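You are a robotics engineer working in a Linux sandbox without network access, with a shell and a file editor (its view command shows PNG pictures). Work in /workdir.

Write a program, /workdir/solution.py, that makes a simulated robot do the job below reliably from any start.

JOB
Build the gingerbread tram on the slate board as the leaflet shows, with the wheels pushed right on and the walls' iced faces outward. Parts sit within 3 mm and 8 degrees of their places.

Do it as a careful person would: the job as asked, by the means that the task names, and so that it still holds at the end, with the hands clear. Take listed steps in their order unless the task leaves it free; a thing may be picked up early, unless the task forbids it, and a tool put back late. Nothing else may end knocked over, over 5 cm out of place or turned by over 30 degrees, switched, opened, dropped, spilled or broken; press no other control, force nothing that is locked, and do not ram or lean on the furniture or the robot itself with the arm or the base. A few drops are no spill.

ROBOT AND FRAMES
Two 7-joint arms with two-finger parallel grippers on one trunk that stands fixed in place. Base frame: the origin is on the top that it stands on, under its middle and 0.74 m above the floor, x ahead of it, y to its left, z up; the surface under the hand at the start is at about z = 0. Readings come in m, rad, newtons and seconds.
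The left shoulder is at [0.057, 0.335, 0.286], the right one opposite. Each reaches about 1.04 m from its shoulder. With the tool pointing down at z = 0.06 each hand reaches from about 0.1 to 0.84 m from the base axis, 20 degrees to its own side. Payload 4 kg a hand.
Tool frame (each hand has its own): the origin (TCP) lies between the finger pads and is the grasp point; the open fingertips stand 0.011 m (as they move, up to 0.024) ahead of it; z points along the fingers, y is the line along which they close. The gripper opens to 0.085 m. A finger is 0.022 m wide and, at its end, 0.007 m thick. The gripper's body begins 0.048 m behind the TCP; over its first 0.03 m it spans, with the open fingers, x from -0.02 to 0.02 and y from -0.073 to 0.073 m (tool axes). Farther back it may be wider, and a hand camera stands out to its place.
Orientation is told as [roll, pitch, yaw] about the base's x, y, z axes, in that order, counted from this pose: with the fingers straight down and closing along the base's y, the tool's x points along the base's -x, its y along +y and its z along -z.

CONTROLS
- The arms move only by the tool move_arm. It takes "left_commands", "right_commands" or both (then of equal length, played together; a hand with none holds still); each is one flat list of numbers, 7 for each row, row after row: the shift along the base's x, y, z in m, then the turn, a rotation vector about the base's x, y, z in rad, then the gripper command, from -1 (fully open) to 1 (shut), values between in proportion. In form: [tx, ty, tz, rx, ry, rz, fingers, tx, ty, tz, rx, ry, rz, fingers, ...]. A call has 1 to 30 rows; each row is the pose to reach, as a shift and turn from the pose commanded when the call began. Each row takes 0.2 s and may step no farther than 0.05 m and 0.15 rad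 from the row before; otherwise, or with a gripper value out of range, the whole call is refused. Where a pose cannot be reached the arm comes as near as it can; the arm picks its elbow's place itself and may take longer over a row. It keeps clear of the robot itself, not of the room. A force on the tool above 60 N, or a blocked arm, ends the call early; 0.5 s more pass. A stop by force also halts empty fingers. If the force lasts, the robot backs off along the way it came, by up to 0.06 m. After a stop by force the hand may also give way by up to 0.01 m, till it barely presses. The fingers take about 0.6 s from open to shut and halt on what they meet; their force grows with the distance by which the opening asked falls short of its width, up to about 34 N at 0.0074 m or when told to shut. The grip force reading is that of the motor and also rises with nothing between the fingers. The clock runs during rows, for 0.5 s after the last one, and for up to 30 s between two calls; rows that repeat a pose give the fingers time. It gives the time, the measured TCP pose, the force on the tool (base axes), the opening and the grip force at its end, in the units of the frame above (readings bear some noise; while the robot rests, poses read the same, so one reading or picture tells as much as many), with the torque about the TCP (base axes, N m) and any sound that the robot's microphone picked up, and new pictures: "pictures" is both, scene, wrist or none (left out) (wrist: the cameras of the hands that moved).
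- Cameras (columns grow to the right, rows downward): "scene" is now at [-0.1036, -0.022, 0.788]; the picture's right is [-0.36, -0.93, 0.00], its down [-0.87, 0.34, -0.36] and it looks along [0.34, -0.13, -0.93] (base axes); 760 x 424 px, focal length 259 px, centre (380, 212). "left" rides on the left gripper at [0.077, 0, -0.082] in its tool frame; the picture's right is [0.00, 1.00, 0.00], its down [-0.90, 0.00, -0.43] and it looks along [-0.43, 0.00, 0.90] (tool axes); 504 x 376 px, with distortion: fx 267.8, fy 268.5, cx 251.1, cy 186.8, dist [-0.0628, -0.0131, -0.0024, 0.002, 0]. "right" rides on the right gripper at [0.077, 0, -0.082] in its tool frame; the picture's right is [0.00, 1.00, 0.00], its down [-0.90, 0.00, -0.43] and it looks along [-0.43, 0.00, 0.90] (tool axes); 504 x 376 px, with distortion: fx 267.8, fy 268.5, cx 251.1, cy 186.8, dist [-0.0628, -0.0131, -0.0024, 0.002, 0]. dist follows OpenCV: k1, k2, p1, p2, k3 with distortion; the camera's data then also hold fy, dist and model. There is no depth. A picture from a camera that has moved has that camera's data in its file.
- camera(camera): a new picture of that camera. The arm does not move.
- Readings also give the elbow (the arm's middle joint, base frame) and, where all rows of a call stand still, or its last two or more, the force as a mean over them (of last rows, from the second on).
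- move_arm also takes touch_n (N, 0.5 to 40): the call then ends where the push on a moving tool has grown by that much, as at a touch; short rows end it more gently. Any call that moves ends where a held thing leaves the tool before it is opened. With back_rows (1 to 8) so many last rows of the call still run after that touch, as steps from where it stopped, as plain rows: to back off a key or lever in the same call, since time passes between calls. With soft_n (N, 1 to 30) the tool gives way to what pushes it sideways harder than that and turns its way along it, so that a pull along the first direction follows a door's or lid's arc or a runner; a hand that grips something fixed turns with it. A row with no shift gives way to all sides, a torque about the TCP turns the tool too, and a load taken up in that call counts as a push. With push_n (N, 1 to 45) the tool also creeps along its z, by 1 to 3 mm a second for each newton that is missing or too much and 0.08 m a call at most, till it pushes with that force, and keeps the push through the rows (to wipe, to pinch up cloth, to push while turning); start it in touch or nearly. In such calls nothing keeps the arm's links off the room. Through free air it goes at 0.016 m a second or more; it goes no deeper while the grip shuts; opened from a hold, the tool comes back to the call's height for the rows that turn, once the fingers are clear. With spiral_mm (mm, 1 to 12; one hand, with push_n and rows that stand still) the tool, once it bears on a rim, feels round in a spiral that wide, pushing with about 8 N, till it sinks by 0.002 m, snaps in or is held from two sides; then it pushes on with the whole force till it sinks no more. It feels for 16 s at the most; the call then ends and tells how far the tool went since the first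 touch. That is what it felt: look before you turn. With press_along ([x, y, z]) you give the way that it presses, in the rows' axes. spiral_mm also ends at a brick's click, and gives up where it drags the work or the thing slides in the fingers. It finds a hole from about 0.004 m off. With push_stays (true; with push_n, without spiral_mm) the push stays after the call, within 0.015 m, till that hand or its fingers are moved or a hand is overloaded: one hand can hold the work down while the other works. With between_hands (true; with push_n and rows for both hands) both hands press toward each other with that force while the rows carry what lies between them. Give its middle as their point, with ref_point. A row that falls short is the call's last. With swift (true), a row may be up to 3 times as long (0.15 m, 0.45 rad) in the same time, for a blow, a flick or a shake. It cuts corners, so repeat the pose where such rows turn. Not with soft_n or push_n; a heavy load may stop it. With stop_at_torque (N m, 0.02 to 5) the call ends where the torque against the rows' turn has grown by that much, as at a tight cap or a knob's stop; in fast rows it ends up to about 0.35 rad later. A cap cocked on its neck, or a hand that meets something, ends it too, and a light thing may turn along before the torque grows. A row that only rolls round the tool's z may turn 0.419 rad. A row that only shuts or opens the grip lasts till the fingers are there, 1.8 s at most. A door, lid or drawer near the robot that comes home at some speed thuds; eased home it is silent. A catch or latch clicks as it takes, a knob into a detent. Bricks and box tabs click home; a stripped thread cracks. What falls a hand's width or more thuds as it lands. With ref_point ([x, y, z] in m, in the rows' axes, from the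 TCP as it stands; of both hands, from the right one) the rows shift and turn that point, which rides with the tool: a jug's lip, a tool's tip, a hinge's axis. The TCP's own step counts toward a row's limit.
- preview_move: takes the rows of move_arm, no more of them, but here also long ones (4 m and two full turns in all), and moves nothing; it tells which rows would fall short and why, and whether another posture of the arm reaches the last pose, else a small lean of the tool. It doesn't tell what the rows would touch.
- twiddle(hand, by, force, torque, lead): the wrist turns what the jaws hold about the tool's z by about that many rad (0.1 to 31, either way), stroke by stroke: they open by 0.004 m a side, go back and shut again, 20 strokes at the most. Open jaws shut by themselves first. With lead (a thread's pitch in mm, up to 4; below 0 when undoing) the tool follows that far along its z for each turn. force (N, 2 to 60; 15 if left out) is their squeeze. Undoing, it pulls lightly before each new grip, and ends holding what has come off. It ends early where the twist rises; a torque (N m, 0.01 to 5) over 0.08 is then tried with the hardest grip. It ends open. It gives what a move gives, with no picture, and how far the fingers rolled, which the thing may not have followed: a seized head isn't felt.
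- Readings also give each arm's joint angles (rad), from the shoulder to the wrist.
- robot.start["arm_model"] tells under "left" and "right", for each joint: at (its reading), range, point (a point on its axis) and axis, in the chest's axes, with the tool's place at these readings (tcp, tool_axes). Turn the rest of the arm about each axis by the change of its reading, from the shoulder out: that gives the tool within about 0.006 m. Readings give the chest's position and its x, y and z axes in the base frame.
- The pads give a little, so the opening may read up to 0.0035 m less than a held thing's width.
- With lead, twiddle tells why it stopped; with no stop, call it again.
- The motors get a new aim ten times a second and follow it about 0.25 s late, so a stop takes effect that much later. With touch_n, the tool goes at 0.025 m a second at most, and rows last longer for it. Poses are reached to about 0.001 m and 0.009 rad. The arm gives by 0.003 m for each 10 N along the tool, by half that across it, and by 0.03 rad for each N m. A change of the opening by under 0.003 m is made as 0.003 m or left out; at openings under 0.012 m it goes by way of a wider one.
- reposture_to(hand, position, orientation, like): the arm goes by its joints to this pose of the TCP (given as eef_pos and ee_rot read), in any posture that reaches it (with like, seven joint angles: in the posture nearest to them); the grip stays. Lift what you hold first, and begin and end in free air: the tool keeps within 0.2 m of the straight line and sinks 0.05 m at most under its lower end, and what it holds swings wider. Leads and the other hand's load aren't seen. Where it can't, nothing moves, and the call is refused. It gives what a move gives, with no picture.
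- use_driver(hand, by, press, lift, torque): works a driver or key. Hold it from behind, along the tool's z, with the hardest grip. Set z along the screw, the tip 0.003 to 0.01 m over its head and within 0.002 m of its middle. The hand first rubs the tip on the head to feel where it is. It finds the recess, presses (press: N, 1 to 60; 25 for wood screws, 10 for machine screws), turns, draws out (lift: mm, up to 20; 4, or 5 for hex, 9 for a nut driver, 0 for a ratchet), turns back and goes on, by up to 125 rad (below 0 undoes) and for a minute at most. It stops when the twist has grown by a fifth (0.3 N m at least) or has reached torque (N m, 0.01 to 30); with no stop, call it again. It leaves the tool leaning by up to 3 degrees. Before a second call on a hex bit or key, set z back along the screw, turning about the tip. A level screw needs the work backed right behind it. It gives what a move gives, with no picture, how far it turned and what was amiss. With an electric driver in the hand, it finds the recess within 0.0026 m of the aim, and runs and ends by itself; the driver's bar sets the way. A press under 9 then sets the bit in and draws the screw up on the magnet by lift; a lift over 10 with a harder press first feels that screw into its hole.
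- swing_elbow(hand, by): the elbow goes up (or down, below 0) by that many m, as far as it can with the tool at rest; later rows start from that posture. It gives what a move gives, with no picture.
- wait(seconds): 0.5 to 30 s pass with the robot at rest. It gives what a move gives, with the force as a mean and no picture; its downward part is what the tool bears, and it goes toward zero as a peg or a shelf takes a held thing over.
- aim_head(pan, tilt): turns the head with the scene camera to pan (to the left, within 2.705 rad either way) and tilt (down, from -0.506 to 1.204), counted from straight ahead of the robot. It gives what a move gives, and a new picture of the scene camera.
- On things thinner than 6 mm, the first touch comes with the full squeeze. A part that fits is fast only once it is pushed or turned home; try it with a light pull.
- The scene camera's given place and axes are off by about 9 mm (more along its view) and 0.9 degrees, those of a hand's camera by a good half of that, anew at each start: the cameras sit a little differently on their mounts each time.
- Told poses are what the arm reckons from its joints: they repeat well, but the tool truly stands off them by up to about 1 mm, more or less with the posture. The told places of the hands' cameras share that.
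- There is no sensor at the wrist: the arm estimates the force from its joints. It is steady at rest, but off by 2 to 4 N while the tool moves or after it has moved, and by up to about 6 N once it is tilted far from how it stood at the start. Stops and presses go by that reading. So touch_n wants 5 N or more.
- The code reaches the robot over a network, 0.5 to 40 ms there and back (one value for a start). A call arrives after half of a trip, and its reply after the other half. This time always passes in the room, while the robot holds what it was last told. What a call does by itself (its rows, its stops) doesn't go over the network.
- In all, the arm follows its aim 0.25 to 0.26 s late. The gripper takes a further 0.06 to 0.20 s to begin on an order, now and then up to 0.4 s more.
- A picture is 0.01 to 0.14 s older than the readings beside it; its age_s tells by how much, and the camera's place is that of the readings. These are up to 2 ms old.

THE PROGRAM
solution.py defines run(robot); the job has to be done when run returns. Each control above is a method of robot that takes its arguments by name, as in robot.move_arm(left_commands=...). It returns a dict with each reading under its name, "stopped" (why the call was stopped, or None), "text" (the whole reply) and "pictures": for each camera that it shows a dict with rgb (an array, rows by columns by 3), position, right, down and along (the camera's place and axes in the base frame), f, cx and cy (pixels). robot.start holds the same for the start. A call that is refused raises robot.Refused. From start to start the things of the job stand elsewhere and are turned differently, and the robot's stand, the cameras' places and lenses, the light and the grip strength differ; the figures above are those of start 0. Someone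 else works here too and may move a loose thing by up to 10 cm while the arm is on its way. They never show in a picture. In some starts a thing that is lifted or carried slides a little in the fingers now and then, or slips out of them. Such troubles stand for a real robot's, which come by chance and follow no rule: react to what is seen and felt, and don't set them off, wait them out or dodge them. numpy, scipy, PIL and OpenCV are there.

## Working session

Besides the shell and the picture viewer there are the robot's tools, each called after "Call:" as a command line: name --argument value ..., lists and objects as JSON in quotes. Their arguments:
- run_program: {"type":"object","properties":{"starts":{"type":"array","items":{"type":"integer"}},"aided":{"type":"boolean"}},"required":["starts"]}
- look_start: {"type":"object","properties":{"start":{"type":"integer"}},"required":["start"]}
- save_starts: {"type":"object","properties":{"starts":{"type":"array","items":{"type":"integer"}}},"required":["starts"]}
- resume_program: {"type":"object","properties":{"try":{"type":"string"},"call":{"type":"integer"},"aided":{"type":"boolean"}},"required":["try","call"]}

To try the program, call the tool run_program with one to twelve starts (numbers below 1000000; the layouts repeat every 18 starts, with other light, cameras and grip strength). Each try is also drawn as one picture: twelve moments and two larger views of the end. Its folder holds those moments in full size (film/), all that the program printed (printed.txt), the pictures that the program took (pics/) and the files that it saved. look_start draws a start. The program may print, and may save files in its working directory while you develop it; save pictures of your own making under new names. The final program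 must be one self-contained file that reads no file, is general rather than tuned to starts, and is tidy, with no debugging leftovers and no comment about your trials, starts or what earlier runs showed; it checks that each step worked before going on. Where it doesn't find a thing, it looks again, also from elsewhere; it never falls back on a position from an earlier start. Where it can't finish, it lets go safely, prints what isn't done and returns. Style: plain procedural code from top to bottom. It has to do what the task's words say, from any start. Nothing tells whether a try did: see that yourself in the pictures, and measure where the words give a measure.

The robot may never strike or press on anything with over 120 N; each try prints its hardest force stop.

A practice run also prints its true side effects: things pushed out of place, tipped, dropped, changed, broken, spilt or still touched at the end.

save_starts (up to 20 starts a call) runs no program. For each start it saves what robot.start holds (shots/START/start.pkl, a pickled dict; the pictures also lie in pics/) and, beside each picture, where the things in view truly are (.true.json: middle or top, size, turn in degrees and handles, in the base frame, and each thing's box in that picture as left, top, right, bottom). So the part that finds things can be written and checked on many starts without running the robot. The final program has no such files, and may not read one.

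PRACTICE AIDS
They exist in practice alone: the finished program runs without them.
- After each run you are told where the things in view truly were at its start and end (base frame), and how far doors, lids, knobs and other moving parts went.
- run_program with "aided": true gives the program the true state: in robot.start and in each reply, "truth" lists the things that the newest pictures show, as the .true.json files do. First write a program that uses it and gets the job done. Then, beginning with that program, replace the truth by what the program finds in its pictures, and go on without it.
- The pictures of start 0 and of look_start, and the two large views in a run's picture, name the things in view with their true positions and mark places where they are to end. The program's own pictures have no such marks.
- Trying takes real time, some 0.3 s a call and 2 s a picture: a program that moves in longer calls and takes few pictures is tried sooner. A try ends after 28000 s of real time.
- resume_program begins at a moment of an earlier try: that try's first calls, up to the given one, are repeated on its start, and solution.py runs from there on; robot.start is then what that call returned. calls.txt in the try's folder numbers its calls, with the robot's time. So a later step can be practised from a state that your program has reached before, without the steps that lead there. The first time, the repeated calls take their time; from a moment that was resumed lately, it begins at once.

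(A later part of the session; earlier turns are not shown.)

```bash
cd /workdir && cat src/f_build.py
```

```text
# ---------------------------------------------------------------- choosing a grip

# 'in': how far from home the part first touches the tram and where it has caught (mm), and the push that it needs (N).
# 'ends': how far its openings lie from its middle (mm).
# 'squeeze': by how much the fingers are asked to close beyond its width (mm). A sign that is squeezed hard binds on its tab.
# 'holds', best first: the point between the pads, the axis along which they close, the part's width there, and how far
# the fingertips may go beyond the point (mm).
KINDS = {
    'wheel': {'in': (15, 7, 11), 'ends': 0, 'squeeze': 5,
              'holds': [((0, 0, 0), 'x', 28, 7), ((0, 0, 8), 'y', 11, 10)]},
    'floor': {'in': (13, 7.5, 14), 'ends': 32, 'squeeze': 5,
              'holds': [*[((x, 0, 5), 'y', 54, 8) for x in (0, 45, -45)], ((0, 20, 5), 'z', 10, 6)]},
    'end wall': {'in': (14, 6, 12), 'ends': 0, 'squeeze': 5,
                 'holds': [((0, 0, 44), 'x', 74, 7), ((0, 0, 56), 'y', 6, 9), ((0, 0, 0), 'y', 6, 9),
                           *[((s * 26, 0, 30), 'z', 60, 7) for s in BOTH]]},
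    'side wall': {'in': (60, 22, 12), 'ends': 70, 'squeeze': 5,
                  'holds': [*[((x, 0, z), 'y', 6, 14) for z in (53, 7) for x in (0, 40, -40)],
                            *[((x, 0, 30), 'z', 60, 7) for x in (20, -20, 58, -58)]]},
    'roof': {'in': (16, 8, 12), 'ends': 70, 'squeeze': 5,
             'holds': [((0, 0, 13), 'y', 30, 6), *[((s * 45, 0, 3), 'y', 56, 8) for s in BOTH], ((0, 22, 3), 'z', 6, 6)]},
    'sign': {'in': (10, 2, 11), 'ends': 0, 'squeeze': 3,
             'holds': [((0, 0, 9), 'x', 34, 8), ((0, 0, 9), 'y', 15, 8), ((0, 0, 9), 'z', 18, 8)]},
    'pantograph': {'in': (13, 5, 11), 'ends': 0, 'squeeze': 5,
                   'holds': [((0, 0, 24), 'y', 6, 10), ((0, 0, 19), 'slant', 39, 7), ((0, 0, 19), 'x', 50, 7),
                             ((0, 0, 12.5), 'z', 51, 7), ((0, 0, -6), 'x', 16, 4), ((0, 0, -5), 'y', 6, 12)]}}
CLOSING = {'x': at(yaw=90), 'y': at(), 'z': at(roll=90), 'slant': at(pitch=39) @ at(yaw=90)}
ASIDES = (0, 8.3, -8.3, 11.5, -11.5)
OPEN_AIR = frame(1, 0, 1)
LEAST_GRIP = 6
ATTEMPTS = 12
SETBACKS = 6

# Guesses at a slide in the fingers (mm down, degrees of swing), and shifts (mm) for a part that has missed its opening.
SLIDES = [(0, 0), (4, 0), (2, 7), (2, -7), (9, 0), (2, 15), (2, -15), (8, 10), (8, -10), (-5, 0), (2, 25), (2, -25)]
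PECKS = [(0, 0), (0, 0), (1.2, 0), (-1.2, 0), (0, 1.1), (0, -1.1), (2.3, 0), (-2.3, 0)]

# The leaflet's steps: the part, its place on the board, and the parts that take it.
STEPS = [*[(f'wheel {k + 1}', at(x, y, 31.4, 0 if y > 0 else 180), ['board'])
           for k, (x, y) in enumerate(rectangle(64, 39.4))],
         ('floor', at(0, 0, 46), ['board']),
         ('end wall 1', at(70, 0, 56, -90), ['floor']), ('end wall 2', at(-70, 0, 56, 90), ['floor']),
         ('side wall 1', at(0, 23, 56), ['end wall 1', 'end wall 2']),
         ('side wall 2', at(0, -23, 56, 180), ['end wall 1', 'end wall 2']),
         ('roof', at(0, 0, 116), ['end wall 1', 'end wall 2', 'side wall 1', 'side wall 2']),
         ('sign 1', at(70, 0, 122, -90), ['roof', 'end wall 1']), ('sign 2', at(-70, 0, 122, 90), ['roof', 'end wall 2']),
         ('pantograph', at(0, 0, 136), ['roof'])]
PLACE = {'board': np.eye(4), **{name: pose for name, pose, _ in STEPS}}
SUPPORTS = {name: supports for name, _, supports in STEPS}


def kind(name):
    return name.rstrip(' 1234')


def alike_turns(name):
    """The turns that leave the part as it looks."""
    if kind(name) == 'wheel':
        return [at(yaw=yaw, pitch=spin) for yaw in (0, 180) for spin in range(0, 360, 45)]
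    return [np.eye(4)] if 'wall' in name else [np.eye(4), HALF_TURN]


def grips(name, hand):
    """Every way for the hand to hold the part. It is cheaper with the camera on the side of the outer face."""
    for (rank, (centre, axis, width, depth)), (k, turn), lean, aside, flip in itertools.product(
            enumerate(KINDS[kind(name)]['holds']), enumerate(alike_turns(name)), range(0, 360, 15), ASIDES, (0, 180)):
        hold = at(*centre) @ CLOSING[axis] @ at(pitch=lean) @ at(aside, yaw=flip) @ DOWN
        hold = behind(hold, fingertip_lead(width * MM) - depth * MM)
        for play in (16, 9):
            yield {'key': (hand, rank, k, lean, aside, flip), 'hand': hand, 'turn': turn, 'hold': hold, 'width': width * MM,
                   'depth': depth * MM, 'opening': min((width + play) * MM, FULLY_OPEN),
                   'cost': 0.6 * (rank > 0) + 0.012 * aside ** 2 + 0.3 * (play < 16) + 0.8 * max(-hold[1, 0], 0)}


def cleared(name, grip, stations, obstacles=()):
    """The grip made just shallow enough to touch nothing but the part at each of these poses of it, and its cost then."""
    def gaps(back, openings, own):
        return (clearance(behind(pose @ grip['hold'], back), opening, [*bodies, (SOLID[name], pose @ own)])
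                for opening in openings for pose in stations)

    def fits(back):
        return all(gap > 0.7 * MM for gap in gaps(back, (grip['opening'], grip['width'] + 2 * MM), np.eye(4)))

    back, bodies = grip['depth'], [*all_but([name]), *obstacles]
    if not fits(back):
        return dict(grip, cost=np.inf)
    for step in (8 * MM, 4 * MM, 2 * MM, 1 * MM, 0.5 * MM):
        if back - step > -0.1 * MM and fits(back - step):
            back -= step
    hold = behind(grip['hold'], back)
    cost = grip['cost'] + 0.6 * (back / grip['depth']) ** 2 + 100 * max(0.004 - min(gaps(back + 0.004, [grip['opening']], NOWHERE)), 0)
    cost += 2 * sum(awkwardness(grip['hand'], pose @ hold) for pose in stations if pose[2, 3] < OPEN_AIR[2, 3] / 2)
    return dict(grip, hold=hold, cost=cost)


def by_cost(options, judge, limit):
    """The options from the cheapest up. The judge adds the cost that takes long to work out, once an option may be next."""
    queue = sorted((option['cost'], k, False, option) for k, option in enumerate(options))
    while queue and queue[0][0] < limit:
        _, k, judged, option = heapq.heappop(queue)
        if judged:
            yield option
        else:
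            option = judge(option)
            heapq.heappush(queue, (option['cost'], k, True, option))


def choose_second_grip(name, first, held):
    """The other hand's best grip, fit for its place, on a part that is held at this pose in the first grip."""
    end = POSE['board'] @ PLACE[name]
    giving_hand = [(solid, OPEN_AIR) for solid in (gripper(first['width']), gripper(first['opening']), WRIST)]
    options = [dict(grip, cost=grip['cost'] + 3 * tilt(end @ grip['hold']), final=True)
               for grip in grips(name, other(first['hand'])) if tilt(end @ grip['hold']) < 0.6]
    return next(by_cost(options, lambda grip: cleared(name, grip, [OPEN_AIR @ held @ grip['turn'], end], giving_hand), 4), None)


def choose_grip(name, tried):
    """The best hand and hold for the part as it lies: one that also reaches its place, or else one to pass it on from."""
    options, end = [], POSE['board'] @ PLACE[name]
    for grip in itertools.chain(*(grips(name, hand) for hand in HANDS)):
        start = POSE[name] @ grip['turn']
        leans = tilt(start @ grip['hold']), tilt(end @ grip['hold'])
        cost = grip['cost'] + 1.5 * leans[0] + 0.5 * abs(start[1, 3] - SIDE[grip['hand']] * 0.3) + 0.4 * tried.count(grip['key'])
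        if leans[0] < 0.9:
            options.append(dict(grip, cost=cost + 2.5, final=False))
        if leans[0] < 0.9 and leans[1] < 0.6:
            options.append(dict(grip, cost=cost + 1.5 * leans[1], final=True))
    for grip in by_cost(options, lambda grip: cleared(name, grip, [POSE[name] @ grip['turn'], end][:1 + grip['final']]), 9):
        if grip['final'] or choose_second_grip(name, grip, inv(grip['turn'] @ grip['hold'])):
            NOTE('grip', name, grip['key'], grip['cost'], grip['final'], grip['hold'][:3, 3] / MM)
            return grip
    return None


# ---------------------------------------------------------------- taking a part

def lose(name):
    CARRIER.pop(name, None)
    POSE[name] = NOWHERE


def close_on(name, grip, pose):
    """Brings the open fingers round the part, which is at this pose, and closes them gently."""
    hand, goal = grip['hand'], pose @ grip['hold']
    move(hand, goal, step=0.005, touch_n=10)
    if norm((tool(hand) - goal)[:3, 3]) > 3 * MM:
        raise Trouble(f'the fingers have met something on their way to the {name}')
    width = set_fingers(hand, max(grip['width'] - KINDS[kind(name)]['squeeze'] * MM, grip['width'] / 2))
    NOTE('width', width / MM, NOW[hand + '_finger_force'], NOW[hand + '_ft_force'])
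    if NOW[hand + '_finger_force'] < LEAST_GRIP:
        width = set_fingers(hand, OPENING[hand] - 3 * MM)
        NOTE('firmer', width / MM, NOW[hand + '_finger_force'])
    if not holding(hand) or width > grip['width'] + 2 * MM:
        raise Trouble(f'the fingers have missed the {name}')
    POSE[name], CARRIER[name] = inv(tool(hand)) @ pose, hand


def measure(name, hand, hold, hover):
    """Finds the part anew from beside and above it, as someone may have moved it or its holder."""
    names, planned = group(name), POSE[name] @ hold
    aside = 0.06 * np.sign(planned[:3, 1] @ POSE[name][:3, 1] + 0.5)
    travel(hand, lookouts(hand, planned, 0.08, (aside, -aside))[0], planned)
    views = [look(hand)]
    found = spot(views[0], names, POSE[names[0]], 0.13)
    if found is None:
        SHOW(name + ' unseen', views)
        put(names, NOWHERE)
        raise Trouble(f'the {names[0]} is not where it was seen')
    put(names, found['pose'])
    change = way_between(planned, POSE[name] @ hold)
    if norm(change[:3]) > 10 * MM or norm(change[3:]) > 0.15:
        raise Trouble(f'the {names[0]} has been moved')
    turned = POSE[name] @ HALF_TURN
    if 'wall holder' in names[0] and favour(views, [(SOLID[name], turned)], [(SOLID[name], POSE[name])], all_but([name])) > 0.5:
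        POSE[name] = turned
        raise Trouble(f'the {name} has its iced face the other way')

    go(hand, behind(POSE[name] @ hold, max(hover, 0.07)), behind(POSE[name] @ hold, hover))
    views.append(look(hand))
    if fit(views[1:], names, ON_TABLE)['share'] < 0.4:
        SHOW(name + ' gone', views)
        raise Trouble(f'the {names[0]} has been moved')
    put(names, fit(views, names, ON_TABLE)['pose'])
    found = fit(views, [name], SEATED)
    NOTE('part', name, as_six(inv(POSE[name]) @ found['pose']) / MM, found['share'], found['count'], 'z', POSE[names[0]][2, 3] / MM)
    if found['share'] < 0.5:
        SHOW(name + ' unclear', views)
        lose(name)
        raise Trouble(f'the {name} is not as expected')
    POSE[name] = found['pose']
    SHOW(name + ' pick', views)


def pick(name, grip, just_seen):
    """Takes the part and lifts it. One that has just been seen from all round needs only a glance."""
    hand, hold = grip['hand'], grip['turn'] @ grip['hold']
    hover = fingertip_lead(grip['opening']) + 8 * MM - corners([(SOLID[name], inv(hold))])[:, 2].min()
    OPENING[hand] = grip['opening']
    if just_seen:
        travel(hand, behind(POSE[name] @ hold, max(hover, 0.07)), POSE[name] @ hold)
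        go(hand, behind(POSE[name] @ hold, hover))
        found = fit([look(hand)], [name], SEATED, (6, 3, 2))
        NOTE('glance', name, as_six(inv(POSE[name]) @ found['pose']) / MM, found['share'], found['count'])
        if found['share'] > 0.6:
            POSE[name] = found['pose']
    else:
        measure(name, hand, hold, hover)
    grip['from'] = POSE[name] @ grip['turn']
    go(hand, behind(POSE[name] @ hold, hover))
    close_on(name, grip, grip['from'])
    go(hand, above(AIM[hand], 0.025), step=0.004)


def release(hand):
    """Opens the fingers a little and draws them back from whatever they held."""
    for name in load_of(hand):
        POSE[name] = tool(hand) @ POSE[name] if holding(hand) else NOWHERE
        del CARRIER[name]
    set_fingers(hand, max(NOW[hand + '_grip_width'] + 9 * MM, 15 * MM))
    move(hand, behind(AIM[hand], 0.05), step=0.015)


def meetings(name, giver, grip):
    """Poses high over the table in which the giver can hold the part out and the other hand can take this grip, best first."""
    def judge(option):
        poses = (giver, option['give']), (grip['hand'], option['take'])
        if min(clearance(pose, FULLY_OPEN, all_but([]), load_of(hand)) for hand, pose in poses) < 0.01:
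            return dict(option, cost=np.inf)
        return dict(option, cost=option['cost'] + sum(posture(hand, behind(pose, back))[1] for hand, pose in poses for back in (0, 0.12)))

    options = []
    for heading, lean, spin in itertools.product((60, 90, 120), (55, 80), range(0, 360, 45)):
        give = frame(0.38, 0, 0.29) @ at(yaw=SIDE[giver] * heading) @ at(pitch=lean) @ at(yaw=spin) @ DOWN
        take = give @ POSE[name] @ grip['turn'] @ grip['hold']
        options.append({'give': give, 'take': take, 'cost': tilt(take)})
    return by_cost(options, judge, 6)


def hand_over(name, old):
    """Passes the part to the other hand, in a grip that suits its place. Gives that grip."""
    giver, taker = old['hand'], other(old['hand'])
    go(giver, raised(AIM[giver], TRAVEL_HEIGHT))
    follow(name, giver, [look(giver)])
    grip = choose_second_grip(name, old, POSE[name])
    for meeting in itertools.islice(meetings(name, giver, grip), 8) if grip else ():
        give, take = meeting['give'], meeting['take']
        NOTE('second grip', grip['key'], grip['cost'], meeting['cost'])
        OPENING[taker] = grip['opening']
        try:
            travel(giver, behind(give, 0.12), give)
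            swing(taker, behind(take, 0.12))
            preview(taker, take)
            break
        except Refusal as refusal:
            print(f'No handing over there: {refusal}')
    else:
        raise Trouble(f'the other hand has no way to take the {name}')

    go(giver, give)
    go(taker, behind(take, 0.05))
    SHOW(name + ' meet', [look(taker), look(giver)])
    try:
        close_on(name, grip, tool(giver) @ POSE[name] @ grip['turn'])
    except Trouble:
        release(taker)
        raise
    set_fingers(giver, old['opening'])
    move(giver, behind(give, 0.12), step=0.015)
    bottom = corners([(SOLID[name], old['from'])])[:, 2].min()
    grip['from'] = frame(*old['from'][:2, 3], bottom - SOLID[name]['low'][2], yaw_of(POSE['board'] @ PLACE[name]))
    return grip


def thin(hand):
    """Whether the hand holds a part by its faces, so that its own camera sees only a narrow side."""
    return NOW[hand + '_grip_width'] < 20 * MM


def look_across(hand):
    """A picture of the hand's load over the tram, taken from the side by the other hand, if it can get there."""
    watcher, centre = other(hand), tool(hand)
    if norm((tool(watcher) - centre)[:3, 3]) > 0.3:
        options = []
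        for yaw in -SIDE[watcher] * np.radians(range(40, 141, 20)):
            pose = raised(frame(*centre[:3, 3], yaw) @ frame(-0.16, 0, 0.12, pitch=-0.35) @ DOWN, TRAVEL_HEIGHT)
< truncated lines 287-348 >
...):
        pose = option['pose']
        if (any(clearance(behind(pose, back), 0, all_but([])) < 1 * MM for back in (0, 0.015, 0.04))
                or any(clearance(shifted(pose, k * way), 0, all_but([name])) < 1 * MM for k in (0.4, 0.8, 1.2))):
            return dict(option, cost=np.inf)
        return dict(option, cost=option['cost'] + sum(awkwardness(option['hand'], p) for p in (pose, shifted(pose, way))))

    for option in itertools.islice(pushes(name), 100):
        point, way = option['point'], option['way']
        tips = frame(*point, np.arctan2(way[1], way[0])) @ at(-18, 0, -1)
        leans = [(0, 0, 0), (3, 0, 0), (4, -20, 0), (4, 0, 20), (4, 0, -20), (6, 0, 35), (6, 0, -35)]
        options = [{'hand': hand, 'pose': tips @ at(z=z, pitch=pitch, roll=roll) @ at(yaw=yaw) @ behind(DOWN, fingertip_lead(0)),
                    'cost': z / 10 + 0.2 * (yaw % 180 == 0) + 0.5 * abs(point[1] - SIDE[hand] * 0.3)}
                   for hand, (z, pitch, roll), yaw in itertools.product(HANDS, leans, range(0, 360, 90))]
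        best = next(by_cost(options, judge, 2.5), None)
        if best:
            break
    else:
        raise Trouble(f'there is no way to get at the {name}')
    hand, pose = best['hand'], best['pose']
    NOTE('drag', name, hand, best['cost'], place(inv(POSE[name]), point) / MM, way / MM, tilt(pose))
    OPENING[hand] = 0
    travel(hand, behind(pose, 0.1), pose, shifted(pose, way))
    set_fingers(hand, 0)
    if not move(hand, pose, step=0.005, touch_n=8):
        move(hand, shifted(pose, way * (1 + 9 * MM / norm(way))), step=0.004, touch_n=10)
    NOTE('dragged', (tool(hand) - pose)[:3, 3] / MM, NOW[hand + '_ft_force'], NOW['stopped'])
    move(hand, behind(shifted(AIM[hand], -3 * MM * way / norm(way)), 0.05), step=0.01)


# ---------------------------------------------------------------- setting a part in

def way_out(name):
    """The direction in which the part would come off the tram."""
    return POSE['board'][:3, :3] @ PLACE[name][:3, 1 if kind(name) == 'wheel' else 2]


def to_do():
    return [name for name, _, _ in STEPS if CARRIER.get(name) != 'board']


def note_gaps(views):
    """Strikes off the parts that were set in but are no longer in their places."""
    for name in load_of('board'):
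        if favour(views, [(SOLID[name], POSE[name])], [], all_but([name])) < (0.25 if kind(name) == 'wheel' else 0.4):
            print(f'The {name} has come off.')
            NOTE('GONE', name)
            SHOW(name + ' off', views)
            lose(name)


def look_at_place(name, hand, clear):
    """Carries the part over the tram and takes pictures from both sides of its place."""
    tram = group('board')
    for _ in range(3):
        if lost('board'):
            find('board', [])
        board = POSE['board']
        home = board @ PLACE[name] @ inv(POSE[name])
        poses = lookouts(hand, shifted(home, way_out(name) * clear), 0.05, (0.085, -0.085))
        travel(hand, *poses, home)
        views = [look(hand)]
        follow(name, hand, views)
        found = spot(views[0], tram, board, 0.13)
        put(tram, found['pose'] if found else NOWHERE)
        if norm(corners([(BOARD, board)]) - corners([(BOARD, POSE['board'])])).max() < 15 * MM:
            for pose in poses[1:]:
                go(hand, pose)
                views.append(look(hand))
            put(tram, fit(views, tram, ON_TABLE)['pose'])
            return [set_right(view, fit([view], tram, SLIGHTLY, (2, 2))['pose']) for view in views]
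        SHOW(name + ' no board', views)
    raise Trouble('the board does not stay in sight')


def judge_place(name, views):
    """Where the part belongs, judged by the parts that take it."""
    supports = SUPPORTS[name]
    near = fit(views, supports, [0.5 * MM] * 3 + [0.004, 0.004, 0.008], (2, 2))
    NOTE('place', POSE['board'][:3, 3] / MM, as_six(inv(POSE[supports[0]]) @ near['pose']) / MM, near['share'], near['count'])
    return near['pose'] @ inv(PLACE[supports[0]]) @ PLACE[name]


def look_closely(name, hand, earlier):
    """Measures the tram and the part in the fingers anew. Gives the part's place, or None if either is unclear."""
    view, before = look(hand), POSE['board']
    found = fit([view], group('board'), SHOVED, (12, 6, 3, 2))
    if found['share'] < 0.5:
        SHOW(name + ' lost tram', [view])
        return None
    put(group('board'), found['pose'])
    earlier[:] = [set_right(old, before) for old in earlier]
    views = [view] + (look_across(hand) if thin(hand) or KINDS[kind(name)]['ends'] else [])
    clear = follow(name, hand, views)
    SHOW(name + ' place', views)
    return judge_place(name, earlier + [view]) if clear else None


def line_up(hand, goal, tip, out):
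    """The arm stops anywhere within its dead band, so it comes in anew till the part's tip is right over its place."""
    for k in range(5):
        off = place(goal, tip) - place(tool(hand), tip)
        if k and norm(np.cross(off, out)) < (0.22 + 0.05 * k) * MM:
            break
        aim = shifted(goal, place(goal, tip) - goal[:3, 3] - tool(hand)[:3, :3] @ tip) if k else goal
        go(hand, shifted(aim, (2 * out + 1.5 * np.array([np.cos(2.4 * k), np.sin(2.4 * k), 0]) + UP) * MM), aim)


def at_distance(hand, home, out, distance):
    """The commanded pose, moved along the way out till it is so far from home."""
    return shifted(AIM[hand], out * (distance - (AIM[hand] - home)[:3, 3] @ out))


def push(hand, home, out, distance, force):
    """Pushes gently along the way in till the part is so far from home, or bears. Gives the distance that is left."""
    move(hand, at_distance(hand, home, out, distance), step=0.001, touch_n=force)
    NOTE('pushed', POSE['board'][:3, :3].T @ (tool(hand) - home)[:3, 3] / MM, NOW[hand + '_ft_force'])
    return (tool(hand) - home)[:3, 3] @ out


def has_caught(name, pose, goal):
    """Whether the part, at this pose, has entered at both its ends and stands straight."""
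    ends = np.outer(BOTH, [KINDS[kind(name)]['ends'] * MM, 0, 0])
    off, out = place(pose, ends) - place(goal, ends), way_out(name)
    NOTE('caught', name, off @ out / MM, norm(np.cross(off, out)) / MM, norm(way_between(goal, pose)[3:]))
    return (max(off @ out) < (KINDS[kind(name)]['in'][1] + 3.7) * MM and norm(np.cross(off, out)).max() < 4 * MM
            and norm(way_between(goal, pose)[3:]) < 0.12)


def insert(name, hand):
    """Starts the part into its opening, makes sure by sight that it has caught, and pushes it home."""
    touch, catch, force = np.multiply(KINDS[kind(name)]['in'], (MM, MM, 1))
    earlier = look_at_place(name, hand, touch + 5 * MM)
    note_gaps(earlier)
    if to_do()[0] != name:
        raise Trouble(f'the {to_do()[0]} has to go on first')
    entry = above(shifted(judge_place(name, earlier) @ inv(POSE[name]), way_out(name) * (touch + 4 * MM)), 4 * MM)
    go(hand, above(entry, 0.03), entry)
    for along, across in PECKS:
        goal = look_closely(name, hand, earlier)
        if goal is None:
            raise Trouble(f'the {name} and its place are not both to be seen')
        home, out = goal @ inv(POSE[name]), way_out(name)
        home = shifted(home, (along * np.cross(out, home[:3, 1]) + across * home[:3, 1]) * MM)
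        tip = place(POSE[name], [0, 0, 0 if kind(name) == 'wheel' else SOLID[name]['low'][2]])
        line_up(hand, shifted(home, out * (touch + 3 * MM)), tip, out)
        push(hand, home, out, catch, 9)
        goal = look_closely(name, hand, earlier)
        if goal is not None and has_caught(name, tool(hand) @ POSE[name], goal):
            if push(hand, goal @ inv(POSE[name]), out, -2.5 * MM, force) < 4 * MM:
                return
        go(hand, at_distance(hand, home, out, touch + 6 * MM), step=0.004)
    raise Trouble(f'the {name} does not go in')


def off_place(name, pose, goal):
    """How far the part at this pose stands proud, and how far astray it is otherwise; a turn of 7 degrees counts as 3 mm."""
    way = min((way_between(goal, pose @ turn) for turn in alike_turns(name)), key=lambda way: norm(way[3:]))
    return way[:3] @ way_out(name), max(norm(np.cross(way[:3], way_out(name))), 0.025 * norm(way[3:]))


def check(name, hand):
    """Measures by sight how far off its place the part is: infinitely far, if it isn't seen there."""
    park(other(hand))
    tram, views = group('board'), []
    for pose in lookouts(hand, AIM[hand], 0.03, (0.07, -0.07)):
        go(hand, pose)
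        views.append(look(hand))
    found = fit(views, tram, ON_TABLE)
    if found['share'] < 0.5:
        put(tram, NOWHERE)
        return np.inf
    put(tram, found['pose'])
    views = [set_right(view, fit([view], tram, SLIGHTLY, (2, 2))['pose']) for view in views]
    goal = judge_place(name, views)
    spread = [0.7 * MM, 3 * MM, 0.7 * MM] if kind(name) == 'wheel' else [0.7 * MM, 0.7 * MM, 3 * MM]
    found = fit(views, [name], spread + [0.03] * 3, (8, 4, 2), goal)
    there = found['share'] > 0.3 and shows(views, [name], found['pose'])
    NOTE('CHECK', name, as_six(inv(goal) @ found['pose']) / MM, found['share'], found['count'], there)
    SHOW(name + ' check', views)
    if not there:
        return np.inf
    POSE[name] = found['pose']
    note_gaps(views)
    return max(off_place(name, found['pose'], goal))


def press(name):
    """Pushes a part that stands proud home with the fingertips, as pulling it off could take others along. Gives the hand."""
    def cost(option):
        hand, pose = option
        camera_inside = pose[:3, 0] @ end[:3, 1] < 0
        return awkwardness(hand, pose) + 0.3 * camera_inside + 9 * (clearance(pose, opening, all_but([name])) < 0)

    touch, _, force = np.multiply(KINDS[kind(name)]['in'], (MM, MM, 1))
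    opening, end = 12 * MM, POSE['board'] @ PLACE[name]
    tips = at(0, 15.6, -4.6, roll=-25) if kind(name) == 'wheel' else frame(z=SOLID[name]['high'][2])
    poses = [end @ tips @ at(yaw=yaw) @ behind(DOWN, fingertip_lead(opening)) for yaw in (90, -90)]
    hand, pose = min(itertools.product(HANDS, poses), key=cost)
    start = shifted(pose, way_out(name) * (touch + 8 * MM))
    OPENING[hand] = opening
    travel(hand, start, pose)
    move(hand, shifted(pose, way_out(name) * -2.5 * MM), step=0.001, touch_n=force)
    NOTE('PRESS', name, hand, (tool(hand) - pose)[:3, 3] @ way_out(name) / MM, NOW[hand + '_ft_force'])
    go(hand, start, raised(start, pose[2, 3] + 0.06), step=0.01)
    set_fingers(hand, 0.05)
    return hand


def is_home(name):
    """Whether a part that had to be searched for sits in its place after all, or does so once it is pressed."""
    proud, astray = off_place(name, POSE[name], POSE['board'] @ PLACE[name])
    NOTE('is home', name, proud / MM, astray / MM)
    if max(abs(proud), astray) < 2 * MM:
        return True
    return astray < 3 * MM and -3 * MM < proud < (KINDS[kind(name)]['in'][0] - 1) * MM and check(name, press(name)) < 3 * MM


# ---------------------------------------------------------------- the job

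def put_back(name, grip):
    """Sets the part down where it was taken."""
    hand, goal = grip['hand'], grip['from'] @ inv(POSE[name])
    travel(hand, above(goal, 0.03))
    move(hand, above(goal, -2 * MM), step=0.002, touch_n=8)
    release(hand)


def locate(name, near):
    """Finds the board and the part again if they are lost. True if the part had to be searched for on its own."""
    if lost('board'):
        find('board', [])
    if lost(name) and name in CARRIER:
        find(CARRIER[name], [])
    if not lost(name):
        return False
    find_fallen(name, near)
    if kind(name) == 'wheel':
        POSE[name] = POSE[name] @ frame(pitch=np.arctan2(POSE[name][2, 0], POSE[name][2, 2]))
    return True


def build(name):
    """Sets one part in, and begins again from whatever state a mishap leaves. False if an earlier step has come undone."""
    if any(name in SUPPORTS[later] for later in load_of('board')):
        raise Trouble(f'the {name} cannot go back under the parts that it carried')
    grip, tried, misses, searches, near = None, [], 0, 0, POSE['board'][:3, 3]
    for _ in range(ATTEMPTS):
        try:
            if grip and not (load_of(grip['hand']) and holding(grip['hand'])):
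                release(grip['hand'])
            elif grip and (tried.count(grip['key']) % 2 == 0 or to_do()[0] != name):
                put_back(name, grip)
            if to_do()[0] != name:
                return False
            if CARRIER.get(name) not in HANDS:
                grip, misses = None, misses + 1
                just_seen = locate(name, near)
                near = POSE[name][:3, 3]
                if just_seen and is_home(name):
                    return True
                grip = choose_grip(name, tried)
                if not grip:
                    push_clear(name)
                    raise Trouble(f'the {name} was hemmed in')
                pick(name, grip, just_seen)
                misses = 0
            if not grip['final']:
                grip = hand_over(name, grip)
            insert(name, grip['hand'])
            release(grip['hand'])
            fault = check(name, grip['hand'])
            if 2 * MM < fault < np.inf:
                fault = check(name, press(name))
            if fault < 3 * MM:
                return True
            lose(name)
            raise Trouble(f'the {name} does not sit in its place')
        except Trouble as trouble:
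            print(f'Trouble with the {name}: {trouble}')
            NOTE('TROUBLE', name, trouble)
            searches += isinstance(trouble, Unseen)
            if searches == 2:
                break
            if grip:
                SHOW(name + ' trouble', [look(grip['hand'])])
                tried.append(grip['key'])
                near = tool(grip['hand'])[:3, 3]
            if misses and misses % 3 == 0 and CARRIER.get(name) not in HANDS:
                lose(name)
            elif not grip:
                put(group(name), NOWHERE)
    if CARRIER.get(name) in HANDS:
        put_back(name, grip)
    raise Trouble(f'the {name} could not be set in')


def finish():
    """Takes the hands out of the way and tells what is left to do."""
    for hand in HANDS:
        try:
            if load_of(hand):
                move(hand, above(AIM[hand], -AIM[hand][2, 3]), step=0.015, touch_n=8)
                release(hand)
            park(hand)
        except Trouble as trouble:
            print(f'The {hand} hand stays where it is: {trouble}')
    print('Not done: ' + ', '.join(to_do()) if to_do() else 'The tram is built.')


def run(robot):
    NOW.update(robot.start, robot=robot)
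    AIM.update({hand: tool(hand) for hand in HANDS})
    try:
        survey()
        for _ in range(len(STEPS) + SETBACKS):
            name = next(iter(to_do()), None)
            if name and build(name):
                POSE[name], CARRIER[name] = POSE['board'] @ PLACE[name], 'board'
    except Trouble as trouble:
        print(f'Stopping: {trouble}')
    finish()
```

```bash
cd /workdir && sed -n 280,352p src/f_build.py
```

```text
def look_across(hand):
    """A picture of the hand's load over the tram, taken from the side by the other hand, if it can get there."""
    watcher, centre = other(hand), tool(hand)
    if norm((tool(watcher) - centre)[:3, 3]) > 0.3:
        options = []
        for yaw in -SIDE[watcher] * np.radians(range(40, 141, 20)):
            pose = raised(frame(*centre[:3, 3], yaw) @ frame(-0.16, 0, 0.12, pitch=-0.35) @ DOWN, TRAVEL_HEIGHT)
            if clearance(pose, FULLY_OPEN, all_but([])) > 0.01:
                options.append((posture(watcher, pose)[1] + 2 * abs(pose[:3, 1] @ centre[:3, 1]) ** 2, pose))
        for _, pose in sorted(options, key=lambda option: option[0])[:3]:
            OPENING[watcher] = FULLY_OPEN
            try:
                swing(watcher, pose)
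                break
            except Trouble as trouble:
                print(f'No picture from there: {trouble}')
        else:
            return []
    view = look(watcher)
    found = fit([view], group('board'), ON_TABLE, (6, 3, 2, 2))
    NOTE('across', as_six(inv(POSE['board']) @ found['pose']) / MM, found['share'], found['count'])
    return [set_right(view, found['pose'])] if found['share'] > 0.5 else []


def follow(name, hand, views):
    """Fits the part's pose in the fingers, where it may have slid or swung. False if it can't be made out."""
    if not holding(hand):
        raise Trouble(f'the {name} has slipped out of the fingers')
    pads, part = views[0]['tool'], [(SOLID[name], POSE[name])]
    bare = [dict(view, hidden=[body for body in view['hidden'] if body[0] is not SOLID[name]]) for view in views]
    steady = refine(bare, part, pads, [0.6 * MM, 1.2 * MM, 0.6 * MM, 0.004, 0.01, 0.004], all_but([]), (4, 2, 2))
    best, least = steady, 1.15 * merit(steady)
    for depth, pitch in SLIDES[:0 if thin(hand) and len(views) == 1 else None]:
        if best['share'] > (0.9 if (depth, pitch) in SLIDES[:4] else 0.65):
            break
        slid = refine(bare, part, pads @ at(z=depth, pitch=pitch), [2.5 * MM, 0.7 * MM, 3 * MM, 0.004, 0.08, 0.004], all_but([]), (9, 4, 2, 2))
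        if merit(slid) > max(least, merit(best)) and slid['share'] > 0.5:
            best = slid
    NOTE('held' if best is steady else 'SLID', name, as_six(inv(pads) @ best['pose']) / MM, best['share'], best['count'], steady['share'], len(views))
    POSE[name] = inv(pads) @ best['pose'] @ POSE[name]
    return best['share'] > 0.45 or thin(hand) and len(views) == 1


def pushes(name):
    """Level pushes on the part's sides that nothing blocks, first those that leave the most room around it."""
    def room(way):
        return np.minimum(obstacles.query((points + way)[:, :2])[0], 0.02).mean()

    def judge(option):
        deepest = min(least_gap(points + k * option['way'], np.zeros(len(points)), others) for k in (0.3, 0.65, 1))
        return option if deepest > resting - 2 * MM else dict(option, cost=np.inf)

    others, (points, _, areas) = all_but([name]), skin(SOLID[name])
    points, sideways = place(POSE[name], points), areas @ POSE[name][:3, :3].T / norm(areas)[:, None] * (1, 1, 0)
    edges = np.vstack([place(pose, solid['edges'][:, 0]) for solid, pose in others])
    obstacles = KDTree(edges[edges[:, 2] > points[:, 2].min() + 4 * MM, :2])
    resting, options = least_gap(points, np.zeros(len(points)), others), []
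    flanks = {(*(point // 0.012), *side.round(1)): (point, side) for point, side in zip(points, sideways) if norm(side) > 0.6}
    for (point, side), length, slant in itertools.product(flanks.values(), (0.025, 0.05, 0.085), (0, 35, -35)):
        way = place(at(yaw=slant), -length * side / norm(side))
        lever = abs(np.cross(point - points.mean(0), way)[2]) / length
        if np.all((point + 2 * way)[:2].clip(*TABLE) == (point + 2 * way)[:2]):
            options.append({'point': point, 'way': way, 'cost': 0.012 * length + 0.1 * lever + 0.002 * bool(slant) - room(way)})
    return by_cost(options, judge, 0.01 - room(0))


def push_clear(name):
    """Pushes a fallen part away from whatever hems it in, with the shut fingers."""
    def judge(option):
        pose = option['pose']
        if (any(clearance(behind(pose, back), 0, all_but([])) < 1 * MM for back in (0, 0.015, 0.04))
                or any(clearance(shifted(pose, k * way), 0, all_but([name])) < 1 * MM for k in (0.4, 0.8, 1.2))):
            return dict(option, cost=np.inf)
```

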